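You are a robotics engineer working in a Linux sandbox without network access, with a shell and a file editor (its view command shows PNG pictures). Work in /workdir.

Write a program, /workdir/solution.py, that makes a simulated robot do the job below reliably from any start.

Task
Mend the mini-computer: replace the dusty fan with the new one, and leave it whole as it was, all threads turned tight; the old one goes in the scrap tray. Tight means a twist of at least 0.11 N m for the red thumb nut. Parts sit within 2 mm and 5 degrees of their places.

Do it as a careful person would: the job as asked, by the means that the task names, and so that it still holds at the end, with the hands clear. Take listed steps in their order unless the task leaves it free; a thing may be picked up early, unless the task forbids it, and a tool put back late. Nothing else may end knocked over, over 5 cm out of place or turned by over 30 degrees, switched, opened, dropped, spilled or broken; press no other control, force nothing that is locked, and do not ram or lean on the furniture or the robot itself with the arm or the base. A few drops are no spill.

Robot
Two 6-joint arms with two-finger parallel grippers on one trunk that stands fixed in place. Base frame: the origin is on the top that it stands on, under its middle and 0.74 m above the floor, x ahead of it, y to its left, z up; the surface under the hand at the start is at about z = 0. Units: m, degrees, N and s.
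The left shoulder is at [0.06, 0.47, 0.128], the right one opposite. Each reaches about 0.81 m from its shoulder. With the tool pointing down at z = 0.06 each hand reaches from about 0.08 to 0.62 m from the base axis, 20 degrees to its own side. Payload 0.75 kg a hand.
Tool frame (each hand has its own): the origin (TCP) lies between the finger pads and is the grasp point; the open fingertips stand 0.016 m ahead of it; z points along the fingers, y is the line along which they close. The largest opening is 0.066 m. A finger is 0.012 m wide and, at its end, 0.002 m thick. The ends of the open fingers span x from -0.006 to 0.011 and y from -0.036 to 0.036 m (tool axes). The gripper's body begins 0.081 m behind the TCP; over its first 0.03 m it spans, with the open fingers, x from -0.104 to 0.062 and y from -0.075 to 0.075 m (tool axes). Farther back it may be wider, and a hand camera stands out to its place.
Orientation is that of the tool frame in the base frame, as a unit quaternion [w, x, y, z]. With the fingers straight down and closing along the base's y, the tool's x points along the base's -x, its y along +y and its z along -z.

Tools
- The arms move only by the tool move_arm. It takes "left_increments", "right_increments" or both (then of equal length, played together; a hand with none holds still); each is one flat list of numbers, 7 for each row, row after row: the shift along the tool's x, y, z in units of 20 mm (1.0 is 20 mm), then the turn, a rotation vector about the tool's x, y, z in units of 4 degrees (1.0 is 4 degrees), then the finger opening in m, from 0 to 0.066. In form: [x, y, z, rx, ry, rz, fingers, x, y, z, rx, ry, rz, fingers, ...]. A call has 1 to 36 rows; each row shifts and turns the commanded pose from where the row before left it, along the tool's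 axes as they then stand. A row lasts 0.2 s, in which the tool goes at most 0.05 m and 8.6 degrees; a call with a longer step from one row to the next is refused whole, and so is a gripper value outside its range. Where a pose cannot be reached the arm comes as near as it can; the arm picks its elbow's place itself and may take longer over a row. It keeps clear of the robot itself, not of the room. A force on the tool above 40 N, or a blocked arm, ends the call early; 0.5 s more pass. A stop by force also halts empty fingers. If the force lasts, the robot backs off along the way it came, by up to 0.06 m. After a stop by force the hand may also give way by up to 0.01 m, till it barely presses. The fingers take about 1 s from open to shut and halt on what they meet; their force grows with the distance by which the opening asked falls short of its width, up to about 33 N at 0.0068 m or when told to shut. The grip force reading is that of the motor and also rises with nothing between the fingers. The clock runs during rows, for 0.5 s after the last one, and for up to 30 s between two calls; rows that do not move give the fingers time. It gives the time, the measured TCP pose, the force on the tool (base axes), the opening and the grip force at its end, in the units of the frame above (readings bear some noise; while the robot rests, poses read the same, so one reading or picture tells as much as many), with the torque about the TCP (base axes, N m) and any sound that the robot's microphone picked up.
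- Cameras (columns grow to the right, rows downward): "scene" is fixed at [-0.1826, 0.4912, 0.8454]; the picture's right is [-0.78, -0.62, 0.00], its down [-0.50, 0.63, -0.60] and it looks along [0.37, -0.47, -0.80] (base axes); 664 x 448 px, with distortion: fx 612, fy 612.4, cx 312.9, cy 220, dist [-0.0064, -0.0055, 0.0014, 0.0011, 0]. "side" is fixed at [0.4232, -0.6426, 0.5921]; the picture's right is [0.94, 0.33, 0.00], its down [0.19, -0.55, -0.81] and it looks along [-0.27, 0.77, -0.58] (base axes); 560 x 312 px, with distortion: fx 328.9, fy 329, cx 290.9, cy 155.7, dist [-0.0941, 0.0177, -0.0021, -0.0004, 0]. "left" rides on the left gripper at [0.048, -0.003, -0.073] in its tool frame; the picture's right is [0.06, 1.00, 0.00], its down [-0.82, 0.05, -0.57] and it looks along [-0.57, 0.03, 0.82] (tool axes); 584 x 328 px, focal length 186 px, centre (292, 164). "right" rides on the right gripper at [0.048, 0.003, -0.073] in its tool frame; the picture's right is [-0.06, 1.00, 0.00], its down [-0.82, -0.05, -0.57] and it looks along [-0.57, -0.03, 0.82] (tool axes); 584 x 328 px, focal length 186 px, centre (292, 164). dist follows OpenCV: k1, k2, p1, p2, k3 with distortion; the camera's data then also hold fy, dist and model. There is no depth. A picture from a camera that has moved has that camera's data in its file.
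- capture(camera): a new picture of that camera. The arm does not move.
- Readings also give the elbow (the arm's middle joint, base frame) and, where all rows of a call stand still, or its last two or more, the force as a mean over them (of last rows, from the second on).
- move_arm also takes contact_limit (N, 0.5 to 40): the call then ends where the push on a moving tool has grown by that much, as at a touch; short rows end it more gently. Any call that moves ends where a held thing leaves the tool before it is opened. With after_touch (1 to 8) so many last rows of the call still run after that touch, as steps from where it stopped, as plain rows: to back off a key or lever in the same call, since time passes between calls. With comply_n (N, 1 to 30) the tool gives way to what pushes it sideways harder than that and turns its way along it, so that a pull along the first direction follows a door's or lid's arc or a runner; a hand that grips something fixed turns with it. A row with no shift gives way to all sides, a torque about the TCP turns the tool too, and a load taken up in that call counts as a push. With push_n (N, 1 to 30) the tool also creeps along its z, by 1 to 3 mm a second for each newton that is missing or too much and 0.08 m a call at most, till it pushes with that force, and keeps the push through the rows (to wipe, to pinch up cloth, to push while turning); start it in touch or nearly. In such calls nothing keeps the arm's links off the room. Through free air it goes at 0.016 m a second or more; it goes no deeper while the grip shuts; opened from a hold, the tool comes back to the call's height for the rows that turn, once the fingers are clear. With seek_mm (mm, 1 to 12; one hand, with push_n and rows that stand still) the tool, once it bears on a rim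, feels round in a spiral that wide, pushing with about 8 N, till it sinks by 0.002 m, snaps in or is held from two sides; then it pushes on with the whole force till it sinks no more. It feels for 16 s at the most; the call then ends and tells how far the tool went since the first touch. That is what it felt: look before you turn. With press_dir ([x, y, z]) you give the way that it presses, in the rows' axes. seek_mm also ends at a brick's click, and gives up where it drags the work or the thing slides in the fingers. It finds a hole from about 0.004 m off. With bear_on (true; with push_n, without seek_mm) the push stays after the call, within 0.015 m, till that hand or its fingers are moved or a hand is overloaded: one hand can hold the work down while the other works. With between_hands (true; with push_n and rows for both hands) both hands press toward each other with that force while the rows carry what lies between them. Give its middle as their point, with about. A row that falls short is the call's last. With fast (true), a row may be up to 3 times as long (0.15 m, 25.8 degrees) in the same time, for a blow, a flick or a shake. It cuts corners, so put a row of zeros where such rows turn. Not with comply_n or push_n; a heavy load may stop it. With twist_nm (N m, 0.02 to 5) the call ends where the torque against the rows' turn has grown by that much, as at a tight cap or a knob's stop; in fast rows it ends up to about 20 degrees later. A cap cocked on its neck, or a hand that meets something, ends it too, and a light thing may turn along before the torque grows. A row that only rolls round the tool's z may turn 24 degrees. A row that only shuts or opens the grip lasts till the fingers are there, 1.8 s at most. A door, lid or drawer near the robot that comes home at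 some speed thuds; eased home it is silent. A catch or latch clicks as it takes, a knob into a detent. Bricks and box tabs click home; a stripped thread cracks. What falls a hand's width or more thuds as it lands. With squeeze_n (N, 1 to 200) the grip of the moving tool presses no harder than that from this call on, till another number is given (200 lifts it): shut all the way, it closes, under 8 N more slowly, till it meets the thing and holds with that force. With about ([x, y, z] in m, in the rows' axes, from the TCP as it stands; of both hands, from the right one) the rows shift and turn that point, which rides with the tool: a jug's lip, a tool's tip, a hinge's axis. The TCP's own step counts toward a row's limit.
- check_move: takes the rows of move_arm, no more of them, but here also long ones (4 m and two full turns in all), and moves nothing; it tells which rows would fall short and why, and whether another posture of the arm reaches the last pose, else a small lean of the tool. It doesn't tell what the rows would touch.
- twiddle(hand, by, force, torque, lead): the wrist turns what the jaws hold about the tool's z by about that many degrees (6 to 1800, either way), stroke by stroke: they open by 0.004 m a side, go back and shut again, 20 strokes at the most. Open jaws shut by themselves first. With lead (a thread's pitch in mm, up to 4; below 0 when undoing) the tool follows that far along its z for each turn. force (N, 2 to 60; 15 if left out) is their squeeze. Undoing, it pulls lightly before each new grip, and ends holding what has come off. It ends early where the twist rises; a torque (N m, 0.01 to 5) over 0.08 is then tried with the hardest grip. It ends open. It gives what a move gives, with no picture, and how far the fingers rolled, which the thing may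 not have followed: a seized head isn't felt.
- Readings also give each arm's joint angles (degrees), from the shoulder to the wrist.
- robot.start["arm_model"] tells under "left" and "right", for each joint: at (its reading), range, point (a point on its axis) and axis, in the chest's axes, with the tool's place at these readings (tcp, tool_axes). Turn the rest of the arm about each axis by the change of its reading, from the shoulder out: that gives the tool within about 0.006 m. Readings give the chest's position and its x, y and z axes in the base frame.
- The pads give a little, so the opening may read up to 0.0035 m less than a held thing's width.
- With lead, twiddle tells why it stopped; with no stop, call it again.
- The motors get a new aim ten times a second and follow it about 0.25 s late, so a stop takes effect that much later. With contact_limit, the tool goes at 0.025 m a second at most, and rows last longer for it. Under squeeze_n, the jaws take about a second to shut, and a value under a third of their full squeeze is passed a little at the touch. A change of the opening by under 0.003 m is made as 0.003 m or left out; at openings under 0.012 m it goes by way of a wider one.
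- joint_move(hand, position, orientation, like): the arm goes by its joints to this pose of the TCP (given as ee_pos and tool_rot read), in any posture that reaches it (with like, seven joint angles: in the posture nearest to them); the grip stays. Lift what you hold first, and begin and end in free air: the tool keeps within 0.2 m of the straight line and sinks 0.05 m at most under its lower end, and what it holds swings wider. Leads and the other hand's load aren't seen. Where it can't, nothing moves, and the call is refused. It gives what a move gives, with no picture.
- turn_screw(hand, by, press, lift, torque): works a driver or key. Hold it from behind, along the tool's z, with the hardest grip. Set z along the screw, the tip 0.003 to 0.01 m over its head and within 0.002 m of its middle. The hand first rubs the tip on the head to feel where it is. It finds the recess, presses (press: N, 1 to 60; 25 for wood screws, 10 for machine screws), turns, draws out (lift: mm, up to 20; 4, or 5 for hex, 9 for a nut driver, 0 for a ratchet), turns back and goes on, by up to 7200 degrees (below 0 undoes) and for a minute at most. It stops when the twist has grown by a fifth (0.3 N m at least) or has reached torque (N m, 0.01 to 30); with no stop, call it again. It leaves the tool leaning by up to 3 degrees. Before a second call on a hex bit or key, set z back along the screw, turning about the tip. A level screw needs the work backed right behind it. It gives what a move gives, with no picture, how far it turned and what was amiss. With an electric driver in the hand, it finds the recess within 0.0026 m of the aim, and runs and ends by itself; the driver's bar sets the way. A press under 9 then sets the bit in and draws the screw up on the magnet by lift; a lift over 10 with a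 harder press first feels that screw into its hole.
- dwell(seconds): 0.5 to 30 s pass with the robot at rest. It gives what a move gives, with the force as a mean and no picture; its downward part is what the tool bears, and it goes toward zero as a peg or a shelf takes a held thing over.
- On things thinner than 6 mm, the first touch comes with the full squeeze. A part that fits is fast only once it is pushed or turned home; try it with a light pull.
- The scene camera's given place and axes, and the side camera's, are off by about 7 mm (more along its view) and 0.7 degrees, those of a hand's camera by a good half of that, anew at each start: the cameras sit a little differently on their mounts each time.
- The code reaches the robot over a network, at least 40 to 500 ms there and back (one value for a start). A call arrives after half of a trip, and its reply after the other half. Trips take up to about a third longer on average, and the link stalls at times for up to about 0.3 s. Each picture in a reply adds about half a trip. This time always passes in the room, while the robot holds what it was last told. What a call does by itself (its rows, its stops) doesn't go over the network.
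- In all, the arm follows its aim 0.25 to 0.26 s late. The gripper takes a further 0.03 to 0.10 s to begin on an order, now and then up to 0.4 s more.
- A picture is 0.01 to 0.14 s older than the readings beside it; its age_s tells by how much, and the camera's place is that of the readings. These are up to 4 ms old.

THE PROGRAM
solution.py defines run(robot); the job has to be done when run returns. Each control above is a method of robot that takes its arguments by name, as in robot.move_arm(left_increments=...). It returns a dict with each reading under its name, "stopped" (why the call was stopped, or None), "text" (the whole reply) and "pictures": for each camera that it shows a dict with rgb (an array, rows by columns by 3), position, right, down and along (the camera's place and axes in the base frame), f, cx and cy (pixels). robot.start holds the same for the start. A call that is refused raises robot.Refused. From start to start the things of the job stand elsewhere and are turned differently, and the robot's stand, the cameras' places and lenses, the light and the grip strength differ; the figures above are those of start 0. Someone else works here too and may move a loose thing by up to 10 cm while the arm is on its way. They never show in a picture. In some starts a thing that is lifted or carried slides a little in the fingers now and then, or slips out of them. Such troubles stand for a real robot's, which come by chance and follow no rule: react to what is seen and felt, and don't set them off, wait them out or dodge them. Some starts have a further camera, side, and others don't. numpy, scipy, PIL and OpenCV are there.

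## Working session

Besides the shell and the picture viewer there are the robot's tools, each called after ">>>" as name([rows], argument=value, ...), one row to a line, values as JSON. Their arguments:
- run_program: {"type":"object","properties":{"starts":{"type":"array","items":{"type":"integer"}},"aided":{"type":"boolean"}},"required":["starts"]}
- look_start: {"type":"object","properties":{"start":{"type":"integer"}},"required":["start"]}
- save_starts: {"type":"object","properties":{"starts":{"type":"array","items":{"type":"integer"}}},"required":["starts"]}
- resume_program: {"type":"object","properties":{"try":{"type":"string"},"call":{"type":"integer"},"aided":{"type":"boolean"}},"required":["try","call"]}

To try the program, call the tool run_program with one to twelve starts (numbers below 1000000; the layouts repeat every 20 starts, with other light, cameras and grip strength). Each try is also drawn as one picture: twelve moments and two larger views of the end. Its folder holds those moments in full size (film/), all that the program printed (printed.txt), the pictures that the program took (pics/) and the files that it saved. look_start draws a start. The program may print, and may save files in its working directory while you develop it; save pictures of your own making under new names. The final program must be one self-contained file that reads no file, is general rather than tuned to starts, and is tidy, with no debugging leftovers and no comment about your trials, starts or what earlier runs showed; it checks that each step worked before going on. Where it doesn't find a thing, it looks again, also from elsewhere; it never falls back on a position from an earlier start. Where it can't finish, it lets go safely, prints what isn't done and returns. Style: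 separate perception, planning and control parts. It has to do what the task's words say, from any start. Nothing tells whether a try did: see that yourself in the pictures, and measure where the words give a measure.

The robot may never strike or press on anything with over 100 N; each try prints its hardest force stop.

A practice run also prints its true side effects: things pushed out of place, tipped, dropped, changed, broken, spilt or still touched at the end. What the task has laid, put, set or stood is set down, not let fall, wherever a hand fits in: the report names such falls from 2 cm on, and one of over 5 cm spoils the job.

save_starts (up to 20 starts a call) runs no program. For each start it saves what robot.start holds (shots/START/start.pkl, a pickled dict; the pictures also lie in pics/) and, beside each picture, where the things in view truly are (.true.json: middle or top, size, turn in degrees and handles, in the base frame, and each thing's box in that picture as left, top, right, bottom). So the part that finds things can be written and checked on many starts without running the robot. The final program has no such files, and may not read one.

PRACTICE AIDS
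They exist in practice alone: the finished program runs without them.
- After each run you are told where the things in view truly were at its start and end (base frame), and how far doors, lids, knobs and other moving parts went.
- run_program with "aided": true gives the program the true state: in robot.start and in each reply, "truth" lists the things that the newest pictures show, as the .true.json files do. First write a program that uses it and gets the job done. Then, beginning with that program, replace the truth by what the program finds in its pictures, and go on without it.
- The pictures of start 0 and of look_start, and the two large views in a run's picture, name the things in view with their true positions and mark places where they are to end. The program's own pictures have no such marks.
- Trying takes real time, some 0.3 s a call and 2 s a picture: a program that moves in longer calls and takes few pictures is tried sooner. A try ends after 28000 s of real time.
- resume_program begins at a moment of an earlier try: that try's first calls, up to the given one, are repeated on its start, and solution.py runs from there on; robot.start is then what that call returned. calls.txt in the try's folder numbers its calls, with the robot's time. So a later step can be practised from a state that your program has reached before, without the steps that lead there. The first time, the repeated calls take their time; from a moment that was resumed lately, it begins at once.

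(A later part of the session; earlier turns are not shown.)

```bash
cd /workdir && cat src/c_planning.py
```

```text
# ---------------------------------------------------------------------------------------------------------------------
# Planning
# ---------------------------------------------------------------------------------------------------------------------

TURNING_JOINTS = [0, 1, 3, 4, 5, 6]
SHOULDER, ELBOW, WRIST, ROLL = 1, 2, [3, 4, 5], 5
GRIPPER_BODY = np.vstack([grid((-104, 66), (-55, -20, 20, 55), [-90]), grid((-60, -20, 20), (-72, 72), [-90])]) * MM


class Linkage:
    """The kinematics of one arm, from the robot's own model of it."""

    def __init__(self, model, chest):
        self.home = np.radians(model["at"])[TURNING_JOINTS]
        self.limits = np.radians(model["range"])[TURNING_JOINTS]
        self.axes = unit(np.array(model["axis"])[TURNING_JOINTS]) @ chest[:3, :3].T
        self.pivots = carry(chest, np.array(model["point"])[TURNING_JOINTS])
        self.home_tool = chest @ pose(nearest_rotation(model["tool_axes"]), model["tcp"])
        self.roll_sense = np.sign(self.axes[ROLL] @ self.home_tool[:3, 2])
        self.axes[ROLL], self.pivots[ROLL] = self.roll_sense * self.home_tool[:3, 2], self.home_tool[:3, 3]

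    def tool_and_jacobian(self, joints):
        moved, axes, pivots = np.eye(4), [], []
        for axis, pivot, angle in zip(self.axes, self.pivots, joints - self.home):
            axes.append(moved[:3, :3] @ axis)
            pivots.append(carry(moved, pivot))
            turn = rotation_by(axis * angle)
            moved = moved @ pose(turn, pivot - turn @ pivot)
        tool = moved @ self.home_tool
        return tool, np.c_[np.cross(axes, tool[:3, 3] - pivots), axes].T

    def tool(self, joints):
        return self.tool_and_jacobian(joints)[0]

    def solve(self, goal, joints):
        for _ in range(30):
            tool, jacobian = self.tool_and_jacobian(joints)
            error = offset_between(goal, tool)
            if abs(error).max() < 1e-6:
                break
            step = np.linalg.solve(jacobian.T @ jacobian + 1e-7 * np.eye(6), jacobian.T @ error)
            joints = joints + step * min(1.0, 0.3 / abs(step).max())
        return joints

    def path(self, first, last, pace):
        """Joint angles, one set a row, that ease the tool along a line which bends round the arm's base."""
        poses = [self.tool(first + (last - first) * share) for share in np.linspace(0, 1, 9)]
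        turn = sum(np.linalg.norm(offset_between(*pair)[3:]) for pair in zip(poses, poses[1:]))
        start, way = poses[0][:3, 3], (poses[-1] - poses[0])[:3, 3]
        count = math.ceil(max(np.linalg.norm(way) / pace, math.degrees(turn) / 7.5, 0.1))
        speeds = np.r_[0.25, 0.75, np.ones(count - 2), 0.75, 0.25] if count > 2 else np.ones(count)
        nearest, result = [min(np.linalg.norm(self.outward(end)), 0.27) for end in (start, start + way)], []
        for share in np.cumsum(speeds) / speeds.sum():
            joints, point = first + (last - first) * share, start + way * share
            away = self.outward(point)
            point += unit(away) * max(0.0, np.interp(share, (0, 1), nearest) - np.linalg.norm(away))
            result.append(self.solve(pose(self.tool(joints)[:3, :3], point), joints))
        return result

    def outward(self, point):
        """The level way from the arm's base to a point."""
        return (point - self.pivots[0]) * (1, 1, 0)

    def bearing(self, frame):
        away = self.outward(frame[:3, 3])
        return math.degrees(math.atan2(away[1], away[0]))

    def posture(self, goal):
        """The joint angles, elbow up, that put the tool at a goal."""
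        joints = np.radians([self.axes[0, 2] * self.bearing(goal), 20, 75, 0, 85, 0])
        joints[ROLL] = self.roll_sense * rotation_vector(inverse(self.tool(joints)) @ goal)[2]
        return (self.solve(goal, joints) + math.pi) % (2 * math.pi) - math.pi

    def roll(self, goal):
        """The angle by which the wrist is rolled about the tool's z at a goal."""
        return self.roll_sense * math.degrees(self.posture(goal)[ROLL])

    def upright(self, frame, height, roll=0.0):
        """The tool pointing down above a frame, with the wrist rolled by an angle about the tool's z."""
        return pointing_down(frame[0, 3], frame[1, 3], frame[2, 3] + height, self.bearing(frame) - roll)

    def ease(self, goal):
        """How comfortably a goal is reached, in degrees of spare joint travel; below zero it is out of reach."""
        joints = self.posture(goal)
        if abs(offset_between(goal, self.tool(joints))).max() > MM:
            return -90.0
        spare = np.degrees(np.minimum(joints - self.limits[:, 0], self.limits[:, 1] - joints))
        return float(min(spare[ELBOW] - 20, 3 * (spare.min() - 5), 50))

    def suits(self, goal, least):
        """Whether a goal is reached with some ease, and with the elbow not so far back that it might meet a wall."""
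        return self.ease(goal) >= least and self.posture(goal)[SHOULDER] > math.radians(-17)

    def within_reach(self, goal, least):
        """The goal, drawn toward the middle of the arm's range as far as it takes to suit the arm."""
        away = self.outward(goal[:3, 3])
        drawn = (pose(None, share * (0.35 * unit(away) - away)) @ goal for share in np.linspace(0, 1, 41))
        return next((frame for frame in drawn if self.suits(frame, least)), goal)

    def vantage(self, goal, frame, least):
        """The goal, swung about a frame that it looks at as far as it takes to suit the arm."""
        point, away = frame[:3, 3], self.outward(frame[:3, 3])
        axis = unit(np.cross(Z, away)) * np.sign(0.35 - np.linalg.norm(away))
        turns = (rotation_by(axis * angle) for angle in np.radians(np.arange(0, 41, 2)))
        swung = (pose(turn, point - turn @ point) @ goal for turn in turns)
        return next((frame for frame in swung if self.suits(frame, least)), self.within_reach(goal, least))

    def covers(self, places, least):
        """At which places on the table the upright tool works with some ease, both low down and raised."""
        radii, ahead = np.arange(0.15, 0.7, 0.01), unit(X * 0.2 - self.pivots[0] * (0, 1, 0))
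        suited = [all(self.suits(self.upright(level(*(self.pivots[0] + radius * ahead)[:2]), height), least)
                      for height in (0.02, 0.13)) for radius in radii]
        return np.interp(np.linalg.norm(places - self.pivots[0, :2], axis=1), radii, suited, 0, 0) > 0.5


def rows_between(first, last):
    """The shifts and turns, in move_arm's units and within its limits, that lead from one tool pose to another."""
    step = inverse(first) @ last
    shift, turn = step[:3, 3], np.degrees(rotation_vector(step))
    only_rolls = max(np.linalg.norm(shift), np.linalg.norm(turn[:2])) < 1e-6
    if only_rolls and abs(turn[2]) < 23.5:
        return [[0, 0, 0, 0, 0, turn[2] / 4]]
    count = math.ceil(max(np.linalg.norm(shift) / 0.048, np.linalg.norm(turn) / 8.4))
    return [[*shift @ rotation_by(np.radians(turn) * row / count) / 0.02 / count, *turn / 4 / count]
            for row in range(count)]


def with_fewest_joints(effect, change):
    """A change of joint angles with much the same effect that spares the big, sticky joints a small correction."""
    if abs(change[[SHOULDER, ELBOW]]).max() > math.radians(4):
        return change
    for used in (WRIST, [0] + WRIST, [ELBOW] + WRIST, [0, ELBOW] + WRIST):
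        smaller = np.zeros(6)
        smaller[used] = np.linalg.lstsq(effect[:, used], effect @ change, rcond=None)[0]
        if np.linalg.norm(effect @ (change - smaller)) < 0.7:
            return smaller
    return change


class Bench:
    """A map of where the bare table has been seen.

    What hides a wide piece of it is taken to be tall. So is the strip behind the robot's mast, which leans back.
    """

    CELL, MAST, WIDE, BERTH = 5 * MM, 0.05, 0.085, 0.10
    XS, YS = np.arange(-0.2, 0.65, CELL), np.arange(-0.55, 0.55, CELL)
    PLACES = grid(XS, YS)

    def __init__(self):
        self.bare = np.zeros((len(self.XS), len(self.YS)), bool)
        self.from_tall = np.zeros(self.bare.shape)

    def distance_to(self, mask):
        return cv2.distanceTransform((~mask).astype(np.uint8), cv2.DIST_L2, 5) * self.CELL

    def add(self, view):
        table = view.colour_maps(self.XS, self.YS, 0.0)[1]["table"].astype(np.uint8)
        self.bare |= cv2.morphologyEx(cv2.medianBlur(table, 3), cv2.MORPH_OPEN, np.ones((5, 5), np.uint8)) > 0

    def under(self, footprints):
        """The cells that lie under some things, each given by its corners."""
        mask = np.zeros(self.bare.shape, np.uint8)
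        for corners in footprints:
            cv2.fillConvexPoly(mask, cv2.convexHull(self.cells(corners)[:, ::-1]), 1)
        return mask > 0

    def find_tall_things(self, low_footprints):
        low = self.bare | self.under(low_footprints)
        tall = ~low & (self.distance_to(self.distance_to(low) > self.WIDE) < 1.4 * self.WIDE)
        from_mast = np.hypot(self.XS[:, None].clip(0), self.YS) - self.MAST
        self.from_tall = np.minimum(self.distance_to(tall) - self.distance_to(~tall), from_mast)

    def cells(self, points):
        index = ((points[..., :2] - self.PLACES[0]) / self.CELL).round().astype(np.int32)
        return index.clip(0, np.array(self.bare.shape) - 1)

    def elbow_room(self, points):
        """How far each point lies from the nearest tall thing; below zero it is inside one."""
        return self.from_tall[tuple(np.moveaxis(self.cells(points), -1, 0))]

    def room_on_way(self, linkage, start, end, rolls):
        """The least room that the gripper's body has on straight ways between places, as the wrist rolls evenly."""
        shares = np.linspace(0, 1, 13)[:, None]
        places = (start + shares[..., None] * (end - start)) @ (1, 1j)
        yaws = np.angle(places - linkage.pivots[0, :2] @ (1, 1j)) - np.radians(np.interp(shares, (0, 1), rolls))
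        body = places + np.exp(1j * yaws) * (GRIPPER_BODY[:, :2] @ (-1, 1j))[:, None, None]
        return self.elbow_room(np.stack([body.real, body.imag], -1)).min((0, 1))

    def detour(self, linkage, start, goal):
        """Where to pass, and roll the wrist, between two tool poses so as to keep off tall things; None if straight."""
        ends, rolls = [start[None, :2, 3], goal[None, :2, 3]], [linkage.roll(start), linkage.roll(goal)]
        at_ends = [self.room_on_way(linkage, end, end, [roll] * 2)[0] for end, roll in zip(ends, rolls)]
        needed = min(0.03, *at_ends) - 0.01
        straight = self.room_on_way(linkage, *ends, rolls)[0]
        if straight > needed:
            return None
        places = self.PLACES[::7][linkage.covers(self.PLACES[::7], 6)]
        room = np.min([self.room_on_way(linkage, end, places, [roll] * 2) for end, roll in zip(ends, rolls)]
                      + [self.room_on_way(linkage, places, places, rolls)], 0)
        best = (np.minimum(room, needed) - 0.02 * sum(np.linalg.norm(places - end, axis=1) for end in ends)).argmax()
        return level(*places[best]) if room[best] > straight else None

    def spot(self, radius, near, footprints, linkages):
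        """A roomy place near a frame where a thing of some radius can stand within the arms' reach, or None."""
        room = self.distance_to(~np.pad(self.bare[1:-1, 1:-1], 1) | self.under(footprints)).ravel() - radius
        merit = np.minimum(room, 0.04) + 0.2 * np.minimum(self.from_tall.ravel(), 0.17)
        merit -= 0.08 * np.linalg.norm(self.PLACES - near[:2, 3], axis=1)
        for ease, margin in ((18, 0.015), (12, 0.01), (8, 0.0)):
            good = (room > margin) & (self.from_tall.ravel() > self.BERTH - 0.015 + margin)
            good &= np.all([linkage.covers(self.PLACES, ease) for linkage in linkages], 0)
            if good.any():
                return level(*self.PLACES[np.where(good, merit, -1).argmax()])
        return None


class Part:
    """How a part is held, and where it belongs in the computer's frame.

    It meets its pins or stud with its `guide` point when it is `entry` above its seat. `play` is how far it may lie
    from where it is thought to be in the fingers. In setting it down the hand may go `overrun` lower than expected.
    """

    def __init__(self, shape, seat, grips, width, opening, squeeze, play, entry, guide=(0, 0, 0), overrun=0.012):
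        self.shape, self.seat, self.grips, self.play, self.overrun = shape, seat, grips, play, overrun
        self.width, self.opening, self.squeeze, self.entry, self.guide = width, opening, squeeze, entry, guide

    def variants(self, frame):
        """The poses of the part that are as good as this one."""
        return [frame @ level(yaw=yaw) for yaw in range(0, 360, self.shape.symmetry or 30)]

    def nearest_variant(self, frame, other):
        if not self.shape.symmetry:
            return frame @ level(yaw=turn_between(other, frame))
        return min(self.variants(frame), key=lambda variant: abs(turn_between(other, variant)))


def fan_part(shape):
    return Part(shape, level(x=-0.016, z=0.023), [pointing_down(z=0.020)], width=0.050, opening=0.066, squeeze=18,
                play=Slack((3 * MM, MM, 2 * MM), (2, 4, 2)), entry=0.012)


THE_OLD_FAN, THE_NEW_FAN = fan_part(OLD_FAN), fan_part(NEW_FAN)
THE_LID = Part(LID, level(z=0.027), [pointing_down(-0.008, 0, 0.042, 180), pointing_down(-0.022, 0, 0.042, 0)],
               width=0.043, opening=0.060, squeeze=25, play=Slack((3 * MM, MM, 2 * MM), (2, 4, 2)), entry=0.010,
               guide=(0.040, 0, 0.021))
THE_NUT = Part(NUT, level(x=0.040, z=0.054), [pointing_down(z=0.0215)], width=0.020, opening=0.036, squeeze=30,
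               play=Slack((3 * MM, MM, 2 * MM), 0.5), entry=0.004, overrun=0.006)
```

```bash
cd /workdir && cat src/d_control.py; ls dev; cat dev/build.py
```

```text
# ---------------------------------------------------------------------------------------------------------------------
# Control
# ---------------------------------------------------------------------------------------------------------------------

Tolerance = namedtuple("Tolerance", "across height turn")
ROUGH = Tolerance(8 * MM, 5 * MM, 2.5)
NEAR = Tolerance(2 * MM, 2.5 * MM, 1.2)
FINE = Tolerance(0.8 * MM, 1.3 * MM, 0.8)
Load = namedtuple("Load", "part frame")


class Setback(Exception):
    """Something did not turn out as planned; the job looks again and retries."""


class Arm:
    """One arm with its gripper and camera.

    Its joints stick, so each command leads its joint by the friction last met in that direction. Its readings are
    off by nearly constant joint offsets, which it learns by looking at things that stand level on the table.
    """

    OPEN = 0.066
    LEAD = np.radians([[0.1, 0.0, 0.35, 0.1, 0.2, 0.2], [-0.1, -1.6, -0.6, -0.1, -0.2, -0.2]])
    LEAD_RANGE = np.radians([0.3, 1.3, 1.2, 0.6, 0.9, 0.8])

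    def __init__(self, robot, side, bench):
        start = robot.start
        self.robot, self.side, self.bench, self.sign = robot, side, bench, 1 if side == "left" else -1
        self.linkage = Linkage(start["arm_model"][side],
                               pose(nearest_rotation(start["chest axes"]), start["chest position"]))
        self.offset, self.doubt = np.zeros(6), np.diag(np.radians([0.0, 0.6, 0.6, 3.0, 2.5, 0.0]) ** 2)
        self.lead, self.opening = self.LEAD.copy(), self.OPEN
        self.mount = self.load = self.goal = None
        self.read(start)
        self.resync()

    def read(self, reply):
        self.reply = {name[len(self.side) + 1:]: value for name, value in reply.items() if name.startswith(self.side)}
        self.gap = self.reply["finger_gap"]
        self.reading = pose(Rotation.from_quat(np.roll(self.reply["tool_rot"], -1)).as_matrix(), self.reply["ee_pos"])
        self.joints = self.linkage.solve(self.reading, np.radians(self.reply["joint angles"])[TURNING_JOINTS])
        self.tool, self.jacobian = self.linkage.tool_and_jacobian(self.joints + self.offset)
        self.time = reply["t"]  # dev

    def resync(self):
        """Set the robot's commanded pose to the measured one."""
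        self.command = self.joints
        try:
            self.read(self.robot.joint_move(hand=self.side, position=self.reply["ee_pos"],
                                            orientation=self.reply["tool_rot"], like=self.reply["joint angles"]))
        except self.robot.Refused:
            note("resync refused")  # dev
            self.read(self.robot.dwell(seconds=0.5))

    # Seeing

    def look(self):
        """A picture from the hand, with the fingers and the load masked."""
        view = View(self.robot.capture(camera=self.side)["pictures"][self.side])
        mount = self.mount
        if mount is None:
            found = camera_mount(view, self.reading, self.gap)
            mount = self.mount = found.frame if found.share > 0.7 else None
            note("mount", found.share, found.frame)  # dev
        if mount is None:
            mount = inverse(self.reading) @ view.camera
        view.camera = self.tool @ mount
        hide_fingers(view, self.tool, self.gap)
        keep(self, view)  # dev
        if self.load:
            self.follow_load(view.placed(mount))
            view.hide(view.project(self.load.part.shape.corners(self.tool @ self.load.frame)))
        return view

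    def follow_load(self, view):
        part, frame = self.load
        if not self.holds(part):
            raise Setback(f"the {part.shape.name} slipped from the fingers")
        found = fit_slid(view, part.shape, frame, part.play, grid((0, -3, 3), [0], (0, 3, 6, 9, -3)) * MM)
        note("held", part.shape.name, round(found.share, 2), found.count, found.frame)  # dev
        if found.share > 0.75 * part.shape.clear:
            self.load = Load(part, found.frame)

    def learn_level(self, frame):
        """Refine the joint offsets by a thing seen at this pose that truly stands level; gives its corrected pose."""
        arm, jacobian = frame[:3, 3] - self.tool[:3, 3], self.jacobian
        effect = np.array([jacobian[2] + arm[1] * jacobian[3] - arm[0] * jacobian[4], jacobian[3], jacobian[4]])
        error = np.r_[-frame[2, 3], np.cross(frame[:3, 2], Z)[:2]]
        doubt = self.doubt + np.diag(np.radians([0, 0.05, 0.05, 0.05, 0.05, 0]) ** 2)
        gain = doubt @ effect.T @ np.linalg.inv(effect @ doubt @ effect.T + np.diag([0.5 * MM, 0.002, 0.002]) ** 2)
        relative = inverse(self.tool) @ frame
        self.offset, self.doubt = self.offset + gain @ error, doubt - gain @ effect @ doubt
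        self.tool, self.jacobian = self.linkage.tool_and_jacobian(self.joints + self.offset)
        return self.tool @ relative

    # Moving

    def play(self, commands, **options):
        """Take the commanded pose through these joint angles, a row each."""
        poses = [self.linkage.tool(joints) for joints in [self.command, *commands]]
        rows = [row + [self.opening] for pair in zip(poses, poses[1:]) for row in rows_between(*pair)]
        for first in range(0, len(rows), 36):
            increments = [float(number) for row in rows[first:first + 36] for number in row]
            reply = self.robot.move_arm(**{self.side + "_increments": increments}, **options)
            self.read(reply)
            if reply["stopped"] or "out of reach" in reply["text"]:
                note(brief(reply))  # dev
                self.resync()
                raise Setback(f"the {self.side} arm stopped short: {reply['stopped'] or 'out of reach'}")
        self.command = commands[-1]

    def steer(self, change, pace):
        """Turn the joints by these angles with the tool on a straight line, each command ahead by its friction."""
        track = [self.joints] + self.linkage.path(self.joints, self.joints + change, pace)
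        lead, ways, commands = self.command - self.joints, np.full(6, -1), []
        for before, after in zip(track, track[1:]):
            moving = (abs(after - before) > 2e-4 / len(track)) & ((abs(change) > 2e-4) | (len(track) > 4))
            ways = np.where(moving, after < before, ways)
            lead = np.where(moving, self.lead[ways, range(6)], lead)
            if not commands:
                commands.append(self.command + 0.8 * (before + lead - self.command))
            commands.append(after + lead)
        self.play(commands + commands[-1:] * 2)
        for joint in np.flatnonzero((ways >= 0) & ((ways == 1) == (change < 0)) & (abs(change) > 2e-4)):
            usual, most = self.LEAD[ways[joint], joint], self.LEAD_RANGE[joint]
            self.lead[ways[joint], joint] = usual + np.clip((self.command - self.joints)[joint] - usual, -most, most)

    def go(self, goal, tolerance=ROUGH, pace=0.035):
        if tolerance is ROUGH:
            goal = self.linkage.within_reach(goal, 0)
        if self.linkage.ease(goal) < -12:
            raise Setback(f"the {self.side} arm cannot reach there")
        target = self.linkage.posture(goal) - self.offset
        scale = np.r_[tolerance.across, tolerance.across, tolerance.height, np.radians([tolerance.turn] * 3)]
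        for count in range(6):
            bears_on_something = self.tool[2, 3] > goal[2, 3] + 2 * MM and self.presses()
            if np.linalg.norm(offset_between(goal, self.tool) / scale) < 1.3 or (count and bears_on_something):
                break
            self.steer(with_fewest_joints(self.jacobian / scale[:, None], target - self.joints), pace)
            _STATE.setdefault("fz", []).append(self.reply["contact_force"][2])  # dev
        count and note("go", count, goal[:3, 3] / MM, "err", offset_between(goal, self.tool), "fz", _STATE.pop("fz"), "BEARS" * bool(bears_on_something), lead=self)  # dev
        if np.linalg.norm((goal - self.tool)[:3, 3]) > 0.015:
            raise Setback(f"something is in the way of the {self.side} arm")

    def lift(self, height):
        """Go straight up, slowly, so that the load or the fingers come clear."""
        self.go(raised(self.tool, height), NEAR._replace(across=4 * MM, height=4 * MM, turn=2.5), pace=0.005)

    def lift_clear(self):
        if self.tool[2, 3] < self.clearance() - 0.015:
            self.lift(0.02)
        self.rise_to(self.clearance())

    def rise_to(self, height):
        if self.tool[2, 3] < height - 5 * MM:
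            self.go(self.above(self.tool, height - self.tool[2, 3]), pace=0.015)

    def retreat(self):
        """Rise high enough to look round; where the robot's mast is in the way, first step away from it."""
        try:
            self.rise_to(0.14)
        except Setback:
            self.go(level(*0.05 * unit(self.tool[:2, 3])) @ self.tool, pace=0.015)
            self.rise_to(0.14)

    def clearance(self):
        """The height at which the fingers and the load pass over all the low things on the table."""
        return 0.083 + (self.load.part.shape.corners(self.load.frame)[:, 2].max() if self.load else 0.019)

    def fly(self, goal, tolerance=ROUGH):
        """Go to a pose; if it is not close by, keep away from tall things and come to it from above."""
        self.goal = goal
        if apart(goal, self.tool) > 0.02 or abs(turn_between(goal, self.tool)) > 12:
            self.rise_to(self.clearance())
            height = max(goal[2, 3], self.clearance())
            place = self.bench.detour(self.linkage, self.tool, goal)
            if place is not None:
                note("detour", place)  # dev
                self.go(self.linkage.upright(place, height, self.rolled()))
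                self.roll(self.linkage.roll(goal) - self.rolled())
            self.go(raised(goal, height - goal[2, 3]))
        self.go(goal, tolerance, pace=0.012)

    def above(self, frame, height):
        """The pose that points down at a frame from some height with the wrist rolled as it is."""
        return pointing_down(*frame[:3, 3] + height * Z, yaw_of(self.tool) + 180)

    def roll(self, angle):
        """Turn the tool about its own z, clockwise seen from above; gives the twist, in N m, that it then exerts."""
        count = max(1, math.ceil(abs(angle) / 22))
        turn = np.eye(6)[ROLL] * self.linkage.roll_sense * math.radians(angle)
        self.play([self.command + turn * (row + 1) / count for row in range(count)])
        note("roll", angle, -self.reading[:3, 2] @ self.reply["moment"], math.degrees((self.command - self.joints)[ROLL]), self.gap / MM)  # dev
        return -self.reading[:3, 2] @ self.reply["moment"]

    def roll_till_it_resists(self, angle, step, rise, idle):
        """Roll in steps till the twist is well above the idle ones, to which each free step adds; tells whether so."""
        for _ in range(angle // step):
            twist = self.roll(step)
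            if twist > np.median(idle) + rise:
                return True
            idle.append(twist)
        return False

    def rolled(self):
        return self.linkage.roll_sense * math.degrees(self.joints[ROLL])

    def relax(self):
        """Put each command in the middle of its friction, so that the arm neither presses nor creeps."""
        self.play(self.linkage.path(self.command, self.joints + self.lead.mean(0), 0.03))

    def aim(self, point, target, turn):
        """Set the wrist so that sinking takes a point of the load to a target, and turn the load about the vertical.

        The wrist is shaken into place with a dying swing, which beats its friction.
        """
        held, heading, used = carry(inverse(self.tool), point), level(yaw=turn) @ self.tool, [SHOULDER] + WRIST
        centre, swing = self.command.copy(), np.zeros(6)
        centre[WRIST], swing[WRIST] = (self.joints + self.lead.mean(0))[WRIST], math.radians(1)
        for count in range(7):
            point = carry(self.tool, held)
            shifts = self.jacobian[:3] + np.cross(self.jacobian[3:].T, point - self.tool[:3, 3]).T
            turn = math.radians(turn_between(heading, self.tool))
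            change = np.zeros(6)
            change[used] = np.linalg.solve(np.vstack([shifts, self.jacobian[5]])[:, used], np.r_[target - point, turn])
            change[SHOULDER] = 0
            miss = max(np.linalg.norm(shifts @ change), 0.05 * abs(turn))
            note("aim", count, "miss", shifts @ change / MM, "turn", math.degrees(turn), lead=self)  # dev
            if count == 6 or (count and miss < (0.25 + 0.12 * count) * MM):
                return
            centre = centre + change
            sizes = np.repeat([0.8, -0.68, 0.57, -0.47, 0.38, -0.3, 0.23, -0.17, 0.12, -0.08, 0.04, 0.0], 2)
            self.play([centre + size * swing for size in sizes])

    def presses(self):
        """Whether the tool reads more upward force than the joints' friction accounts for."""
        return self.reply["contact_force"][2] > 17

    def lean(self):
        """By how many degrees the shoulder's command bears down beyond its friction."""
        return math.degrees((self.command - self.joints - self.lead[0])[SHOULDER])

    def sink(self, height, lean=1.0, straight=False):
        """Lower the tool to a height by the shoulder, or till it bears on something; tells whether it got there."""
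        followed = 0.0
        while self.tool[2, 3] > height and self.lean() < lean + 0.6 * (followed > 0.35):
            before, command = self.joints[SHOULDER], self.command.copy()
            step = min(self.tool[2, 3] - height + 2 * MM, 4 * MM) / -self.jacobian[2, SHOULDER]
            command[SHOULDER] += step - math.radians(min(0.0, self.lean() + 0.3))
            if straight and self.lean() < 0.4:
                sideways = self.jacobian[[0, 1, 5]]
                command[WRIST] -= np.linalg.solve(sideways[:, WRIST], sideways[:, SHOULDER] * step)
            self.play(self.linkage.path(self.command, command, 3 * MM) + [command])
            followed = 0.0 if self.presses() else (self.joints[SHOULDER] - before) / step
            if followed > 0.7:
                self.lead[0, SHOULDER] = (self.command - self.joints)[SHOULDER]
            note("sink", self.tool[:3, 3] / MM, "to", height / MM, "lean", self.lean(), self.reply["contact_force"])  # dev
        return self.tool[2, 3] <= height

    def stir(self, radius):
        """Move the tool round a widening and narrowing spiral by the wrist, to find a hole or settle a part."""
        lateral = np.linalg.pinv(self.jacobian[[0, 1, 5]][:, WRIST])[:, :2]
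        commands = np.tile(self.command, (36, 1))
        sizes = radius * np.interp(np.arange(36), [0, 24, 34], [0.2, 1, 0])
        commands[:, WRIST] += sizes[:, None] * np.tile(ring(1, 9)[:, :2], (4, 1)) @ lateral.T
        self.play(list(commands))
        note("stir", radius / MM, self.tool[:3, 3] / MM, "lean", self.lean())  # dev

    # Gripping

    def open(self, opening=OPEN):
        self.load = None
        if abs(opening - self.opening) > MM:
            self.opening = opening
            self.play([self.command] * 2)

    def grasp(self, part, squeeze):
        self.relax()
        self.opening = 0.0
        self.play([self.command] * 2, squeeze_n=squeeze)
        note("shut", self.gap / MM, self.reply["finger_force"], self.tool[:3, 3] / MM)  # dev
        if not self.holds(part):
            raise Setback(f"the fingers missed the {part.shape.name}")

    def holds(self, part):
        return self.opening == 0 and -4.5 * MM < self.gap - part.width < 2.5 * MM
arm.py
base.pkl
build.py
build.sh
e1.py
e2.py
e3.py
e4.py
e5.py
e6.py
e7.py
e8.py
ed.py
ex_lib.py
fing.pkl
hooks.py
inject.py
kin.pkl
kin.py
lg.py
mock.pkl
mock.py
mont.py
mv.py
nl.py
s1.py
s2.py
sm.py
t1.py
t10.py
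t11.py
t12.py
t13.py
t14.py
t15.py
t16.py
t17.py
t18.py
t19.py
t2.py
t20.py
t21.py
t22.py
t23.py
t24.py
t25.py
t26.py
t27.py
t28.py
t29.py
t3.py
t30.py
t31.py
t32.py
t33.py
t34.py
t35.py
t36.py
t37.py
t38.py
t39.py
t4.py
t40.py
t41.py
t42.py
t43.py
t44.py
t45.py
t46.py
t47.py
t48.py
t49.py
t5.py
t50.py
t51.py
t52.py
t53.py
t54.py
t6.py
t6b.py
t7.py
t8.py
t9.py
tw.py
vis.py
x1.py
x2.py
x3.py
x4.py
x40.py
x41.py
x42.py
x43.py
"""build.py final | dev [experiment.py]"""
import sys,glob,re
src=''.join(open(f).read().rstrip('\n')+'\n\n\n' for f in sorted(glob.glob('/workdir/src/*.py'))).rstrip('\n')+'\n'
if sys.argv[1]=='final': src=''.join(l for l in src.splitlines(True) if not l.rstrip().endswith('# dev'))
else: src+=open('/workdir/dev/hooks.py').read()+''.join(open(f).read() for f in sys.argv[2:])
compile(src,'solution.py','exec'); open('/workdir/solution.py','w').write(src); print(len(src.splitlines()),'lines')
```

```bash
cd /workdir && cat dev/hooks.py; cat dev/mont.py; cat dev/nl.py; sed -n 290,330p runs/041_start100/calls.txt | cut -c1-220; ls runs/041_start100/pics | sed -n '1,400p' | grep png | tr '\n' ' ' | cut -c1-2500; cat runs/041_start100/printed.txt
```

```text
import pickle, traceback, time as _time
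np.set_printoptions(precision=2, suppress=True, linewidth=220)
_OUT = open('out.txt', 'w'); _VIEWS = []; _STATE = dict(calls=0, t=0.0, truth=[])
def _show(a):
    if isinstance(a, np.ndarray) and a.shape == (4, 4):
        R = a @ np.diag([-1.0, 1, -1, 1]) if a[2, 2] < 0 else a
        tilt = np.degrees(np.cross(Z, R[:3, 2]))[:2]
        return '<%.1f %.1f %.1f y%.1f t%.1f,%.1f>' % (*a[:3, 3] / MM, yaw_of(R), *tilt)
    if isinstance(a, np.ndarray) and a.shape == (6,) and abs(a).max() < 0.5 and _STATE.get('err'):
        return str(np.r_[a[:3] / MM, np.degrees(a[3:])])
    if isinstance(a, (float, np.floating)): return '%.2f' % a
    return str(a)
def note(*a, lead=None, truth=None):
    _STATE['err'] = any(isinstance(x, str) and x == 'err' for x in a)
    s = ' '.join(_show(x) for x in a)
    if lead is not None: s = lead.side[0] + ' ' + s + ' cj %s' % np.degrees(lead.command - lead.joints)
    if truth is not None: s += ' v%d' % (len(_VIEWS) - 1)
    print('%d %.0f %s' % (_STATE['calls'], _STATE['t'], s), file=_OUT, flush=True)
def brief(r): return ' | '.join(l for l in r['text'].split('\n') if not l.startswith(('left_', 'right_', 'chest', 'truth')))[:400]
def keep(arm, view):
    _VIEWS.append(dict(picture=_STATE['picture'], camera=view.camera, tool=arm.tool.copy(), gap=arm.gap, mount=arm.mount, side=arm.side, call=_STATE['calls'],
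                       joints=arm.joints.copy(), offset=arm.offset.copy(), load=arm.load and (arm.load.part.shape.name, arm.load.frame), truth=_STATE['truth']))
class Counting:
    def __init__(s, robot): s._robot = robot; s.start = robot.start; s.Refused = robot.Refused
    def __getattr__(s, name):
        def call(**kw):
            _STATE['calls'] += 1
            r = getattr(s._robot, name)(**kw)
            if 't' in r: _STATE['t'] = r['t']
            _STATE['text'] = ' | '.join(l for l in brief(r).split(' | ') if not l.startswith(('t:', 'left joints allow', 'right joints allow', 'stops so far', 'hardest press')))
            if _STATE['text'] and name == 'move_arm' and not r['stopped']: note('TEXT', _STATE['text'][:200])
            if name == 'capture': _STATE['picture'] = r['pictures'][kw['camera']]; _STATE['truth'] = r.get('truth', [])
            return r
        return call
_NAMED = lambda: {k: v for k, v in globals().items() if isinstance(v, (Shape, Part))}
class _P(pickle.Pickler):
    def persistent_id(s, o):
        if isinstance(o, Counting): return 'robot'
        if isinstance(o, (Shape, Part)): return next(k for k, v in _NAMED().items() if v is o)
        if isinstance(o, type) and o.__name__ in globals() and globals()[o.__name__] is o and o.__module__ == __name__: return o.__name__
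class _U(pickle.Unpickler):
    def persistent_load(s, k): return _STATE['robot'] if k == 'robot' else globals()[k]
def checkpoint(job, name):
    note('=== ' + name)
    try:
        with open('ck_%s.pkl' % name, 'wb') as f: _P(f).dump((job, _STATE['calls']))
    except Exception as e: note('checkpoint failed', e)
def restore(robot, run, name):
    with open('/workdir/runs/%s/ck_%s.pkl' % (run, name), 'rb') as f: job, _STATE['calls'] = _U(f).load()
    robot.start.setdefault('pictures', {}).update(scene=None, side=None)
    return job
_run = run
def run(robot):
    robot = _STATE['robot'] = Counting(robot); t0 = _time.time()
    try: (experiment if 'experiment' in globals() else _run)(robot)
    except Exception: note(traceback.format_exc()); print(traceback.format_exc()[-300:])
    finally:
        note('end; real', _time.time() - t0); pickle.dump(_VIEWS, open('views.pkl', 'wb'))
import sys,cv2,numpy as np
# usage: mont.py out cols scale [crop=x0,y0,x1,y1] files...
out,cols,sc=sys.argv[1],int(sys.argv[2]),float(sys.argv[3]); fs=sys.argv[4:]; crop=None
if fs[0].startswith('crop='): crop=list(map(int,fs[0][5:].split(','))); fs=fs[1:]
ims=[]
for f in fs:
    im=cv2.imread(f)
    if crop: im=im[crop[1]:crop[3],crop[0]:crop[2]]
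    im=cv2.resize(im,None,fx=sc,fy=sc,interpolation=cv2.INTER_CUBIC if sc>=1 else cv2.INTER_AREA)
    cv2.putText(im,f.split('/')[-1][:-4],(4,14),0,0.45,(0,255,255),1); ims.append(im)
H=max(i.shape[0] for i in ims); W=max(i.shape[1] for i in ims)
ims=[cv2.copyMakeBorder(i,0,H-i.shape[0],0,W-i.shape[1],0) for i in ims]
while len(ims)%cols: ims.append(ims[0]*0)
cv2.imwrite(out,np.vstack([np.hstack(ims[r:r+cols]) for r in range(0,len(ims),cols)]))
import pickle,json,glob,sys,time
exec(open('/workdir/src/a_geometry.py').read()+open('/workdir/src/b_perception.py').read()+open('/workdir/src/c_planning.py').read())
np.set_printoptions(precision=2, suppress=True, linewidth=200)
def truth(s):
    d={}
    for f in glob.glob('/workdir/shots/%d/pics/*.true.json'%s):
        for t in json.load(open(f))['things']: d[t['name']]=t
    return d
def start(s): return pickle.load(open('/workdir/shots/%d/start.pkl'%s,'rb'))
def q2R(q): return Rotation.from_quat([q[1], q[2], q[3], q[0]]).as_matrix()
def oldviews(run):
    out=[]
    for l in pickle.load(open('/workdir/runs/%s/log.pkl'%run,'rb')):
        if l[0]=='capture' and 'view' in l[3]:
            v=View(l[3]['pictures'][l[1]]); d=l[3]['view']; v.camera=d['T']; v.tool=d['tool']; v.gap=d['gap']; v.mount=d['mount']; hide_fingers(v,v.tool,v.gap); v.truth={t['name']:t for t in l[3].get('truth',[])}; out.append(v)
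    return out
def big(v,sc=3,mask=False):
    im=(255*(v.image[...,2::-1]/255)**.75)
    if mask: im[v.hidden>0]=im[v.hidden>0]*.7+(0,0,60)
    return cv2.resize(im.astype(np.uint8),None,fx=sc,fy=sc,interpolation=cv2.INTER_CUBIC)
def draw(v,shape,T,im=None,sc=3):
    if im is None: im=big(v,sc)
    E=visible_edges(v,shape,T); px,n=edge_pixels(v,E,T); t,f=nearest_steps(v,px,n,E.weights,1.5); good=f&(abs(((t-px)*n).sum(1))<.8); sh=v.shows(px)
    for u,g,s in zip((px+.5)*sc-.5,good,sh):
        if abs(u).max()<5000 and s: cv2.circle(im,tuple(np.round(u*8).astype(int)),9,(0,255,0) if g else (255,0,255),-1,cv2.LINE_AA,3)
    return im
def crop(im,v,P,r,size,sc=3):
    c=np.round(v.project(np.array(P,float))*sc).astype(int).clip(0,np.array(im.shape[1::-1])); r=int(r*sc)
    return cv2.resize(cv2.copyMakeBorder(im,r,r,r,r,0)[c[1]:c[1]+2*r,c[0]:c[0]+2*r],(size,size),interpolation=cv2.INTER_AREA)
def sheet(ims,n,path='/workdir/pics/z.png'):
    ims=list(ims)
    while len(ims)%n: ims.append(ims[0]*0)
    cv2.imwrite(path,np.vstack([np.hstack(ims[i:i+n]) for i in range(0,len(ims),n)]))
def label(im,t): cv2.putText(im,t,(3,13),0,.45,(0,255,255),1,cv2.LINE_AA); return im
def fmt(T): return 'none' if T is None else '%s %s'%(T[:3,3]*1000,np.degrees(rotation_vector(T)))
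def views(run):
    out=[]
    for d in pickle.load(open('/workdir/runs/%s/views.pkl'%run,'rb')):
        v=View(d['picture']); v.camera=d['camera']; v.d=d; v.tool=d['tool']; v.gap=d['gap']; v.mount=d['mount']; hide_fingers(v,v.tool,v.gap)
        v.truth={t['name']:t for t in d['truth']}; v.load=d['load']
        if v.load:
            sh={s.name:s for s in (LID,NUT,NEW_FAN,OLD_FAN)}[v.load[0]]; v.hide(v.project(sh.corners(v.tool@v.load[1])))
        out.append(v)
    return out
import re
def logged(run,name):
    """(view index, share, frame) of the logged sightings"""
    out=[]
    for l in open('/workdir/runs/%s/out.txt'%run):
        m=re.search(r'see %s ([\d.]+) \d+ <(\S+) (\S+) (\S+) y(\S+) t(\S+),(\S+)> v(\d+)'%name,l)
        if m:
            s,x,y,z,yaw,a,b,i=map(float,m.groups()); out.append((int(i),s,pose(rotation_by(np.radians([a,b,0])),np.array([x,y,z])*MM)@level(yaw=yaw)))
    return out
290 561.4 s move_arm
291 561.7 s capture
292 563.5 s move_arm
293 569.3 s move_arm
294 569.6 s capture
295 572.8 s move_arm
296 574.4 s move_arm
297 574.6 s capture
298 577.4 s move_arm
299 577.6 s capture
300 579.9 s move_arm
301 582.5 s move_arm
302 583.6 s move_arm
303 585.2 s move_arm
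304 587.8 s move_arm
305 590.9 s move_arm
306 591.1 s capture
307 597.2 s move_arm
308 597.4 s capture
309 599.5 s move_arm
310 601.1 s move_arm
311 601.4 s capture
312 603.4 s move_arm
313 603.7 s capture
314 609.6 s move_arm
315 611.0 s move_arm
316 612.4 s move_arm
317 613.8 s move_arm
318 614.9 s move_arm
319 618.6 s move_arm
320 618.9 s capture
321 621.2 s move_arm
322 621.5 s capture
323 622.7 s move_arm
324 625.1 s move_arm
325 627.9 s move_arm
326 634.4 s move_arm
327 634.7 s capture
328 636.1 s move_arm
329 638.1 s move_arm
330 639.1 s move_arm
000_left.png 000_right.png 000_scene.png 000_side.png 006_scene.png 007_side.png 010_left.png 013_left.png 016_left.png 021_left.png 035_left.png 046_left.png 055_left.png 069_left.png 076_left.png 084_left.png 092_left.png 101_left.png 104_left.png 107_left.png 118_left.png 124_left.png 126_left.png 128_left.png 141_left.png 147_left.png 157_left.png 164_left.png 169_left.png 171_left.png 181_left.png 184_left.png 186_left.png 188_left.png 198_left.png 202_right.png 205_right.png 207_right.png 210_right.png 217_right.png 220_right.png 222_right.png 233_right.png 236_right.png 238_right.png 240_right.png 255_right.png 260_left.png 263_left.png 266_left.png 272_left.png 275_left.png 277_left.png 285_left.png 290_left.png 292_left.png 294_left.png 308_left.png 312_left.png 316_left.png 318_left.png 322_left.png 324_left.png 329_left.png 332_left.png 335_left.png 338_left.png 341_left.png 344_left.png 351_left.png 353_left.png 356_left.png 358_left.png 366_left.png 368_left.png 373_left.png 379_scene.png 380_side.png 384_left.png 388_left.png 391_left.png 396_left.png 401_scene.png 402_side.png 406_left.png 410_left.png 413_left.png 418_left.png 423_scene.png 424_side.png 428_left.png 432_left.png 434_left.png 439_left.png 443_scene.png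 444_side.png 448_left.png 451_left.png 453_left.png 457_left.png 461_scene.png 462_side.png 466_left.png 468_left.png 470_left.png 473_left.png 
put_nut_on: the thumb nut has moved
put_nut_on: the thumb nut is not on its stud
put_nut_on: the thumb nut is not where it was
put_nut_on: the thumb nut is not where it was
put_nut_on: the thumb nut is not where it was
put_nut_on: the thumb nut is not where it was
put_nut_on: the thumb nut is not where it was
put_nut_on: the thumb nut is not where it was
Not done: put nut on, tighten nut, withdraw
```

```bash
cd /workdir && P=runs/041_start100/pics; python3 dev/mont.py pics/z.png 3 2.0 crop=170,90,420,290 $P/329_left.png $P/332_left.png $P/335_left.png $P/338_left.png $P/341_left.png $P/344_left.png $P/351_left.png $P/353_left.png $P/356_left.png $P/358_left.png $P/366_left.png $P/368_left.png
```

```text
(no output)
```

View /workdir/pics/z.png

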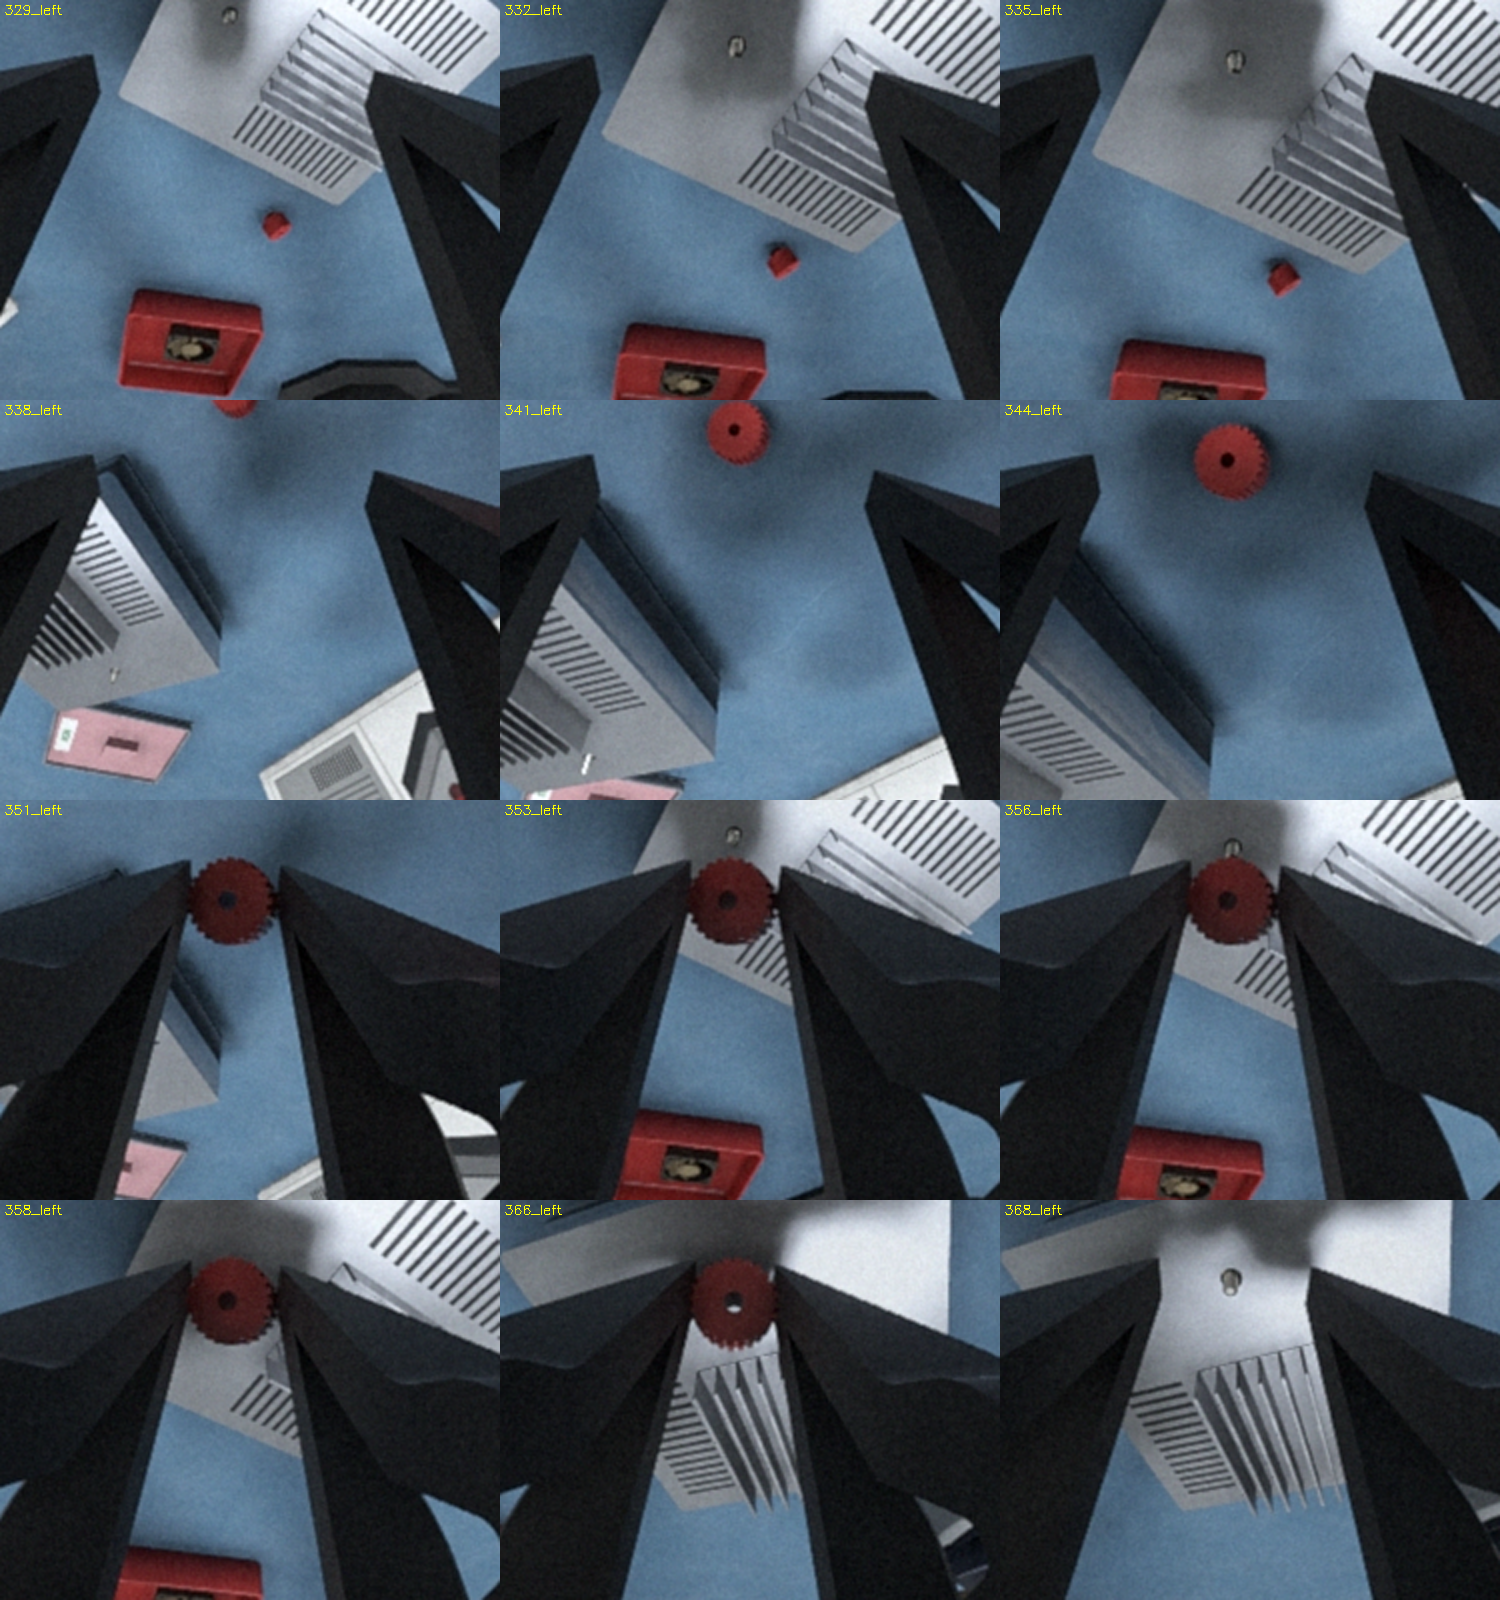

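```bash
cd /workdir && P=runs/041_start100/pics; python3 dev/mont.py pics/z.png 3 1.0 $P/101_left.png $P/104_left.png $P/107_left.png $P/118_left.png $P/124_left.png $P/126_left.png $P/141_left.png $P/147_left.png $P/157_left.png $P/169_left.png $P/181_left.png $P/198_left.png $P/260_left.png $P/294_left.png $P/318_left.png; ls runs/041_start100; ls runs/041_start100/film
```

```text
calls.txt
film
film.png
pics
printed.txt
solution.py
00_0s.png
01_39s.png
02_75s.png
03_112s.png
04_161s.png
05_233s.png
06_294s.png
07_412s.png
08_577s.png
09_678s.png
10_717s.png
11_816s.png
```

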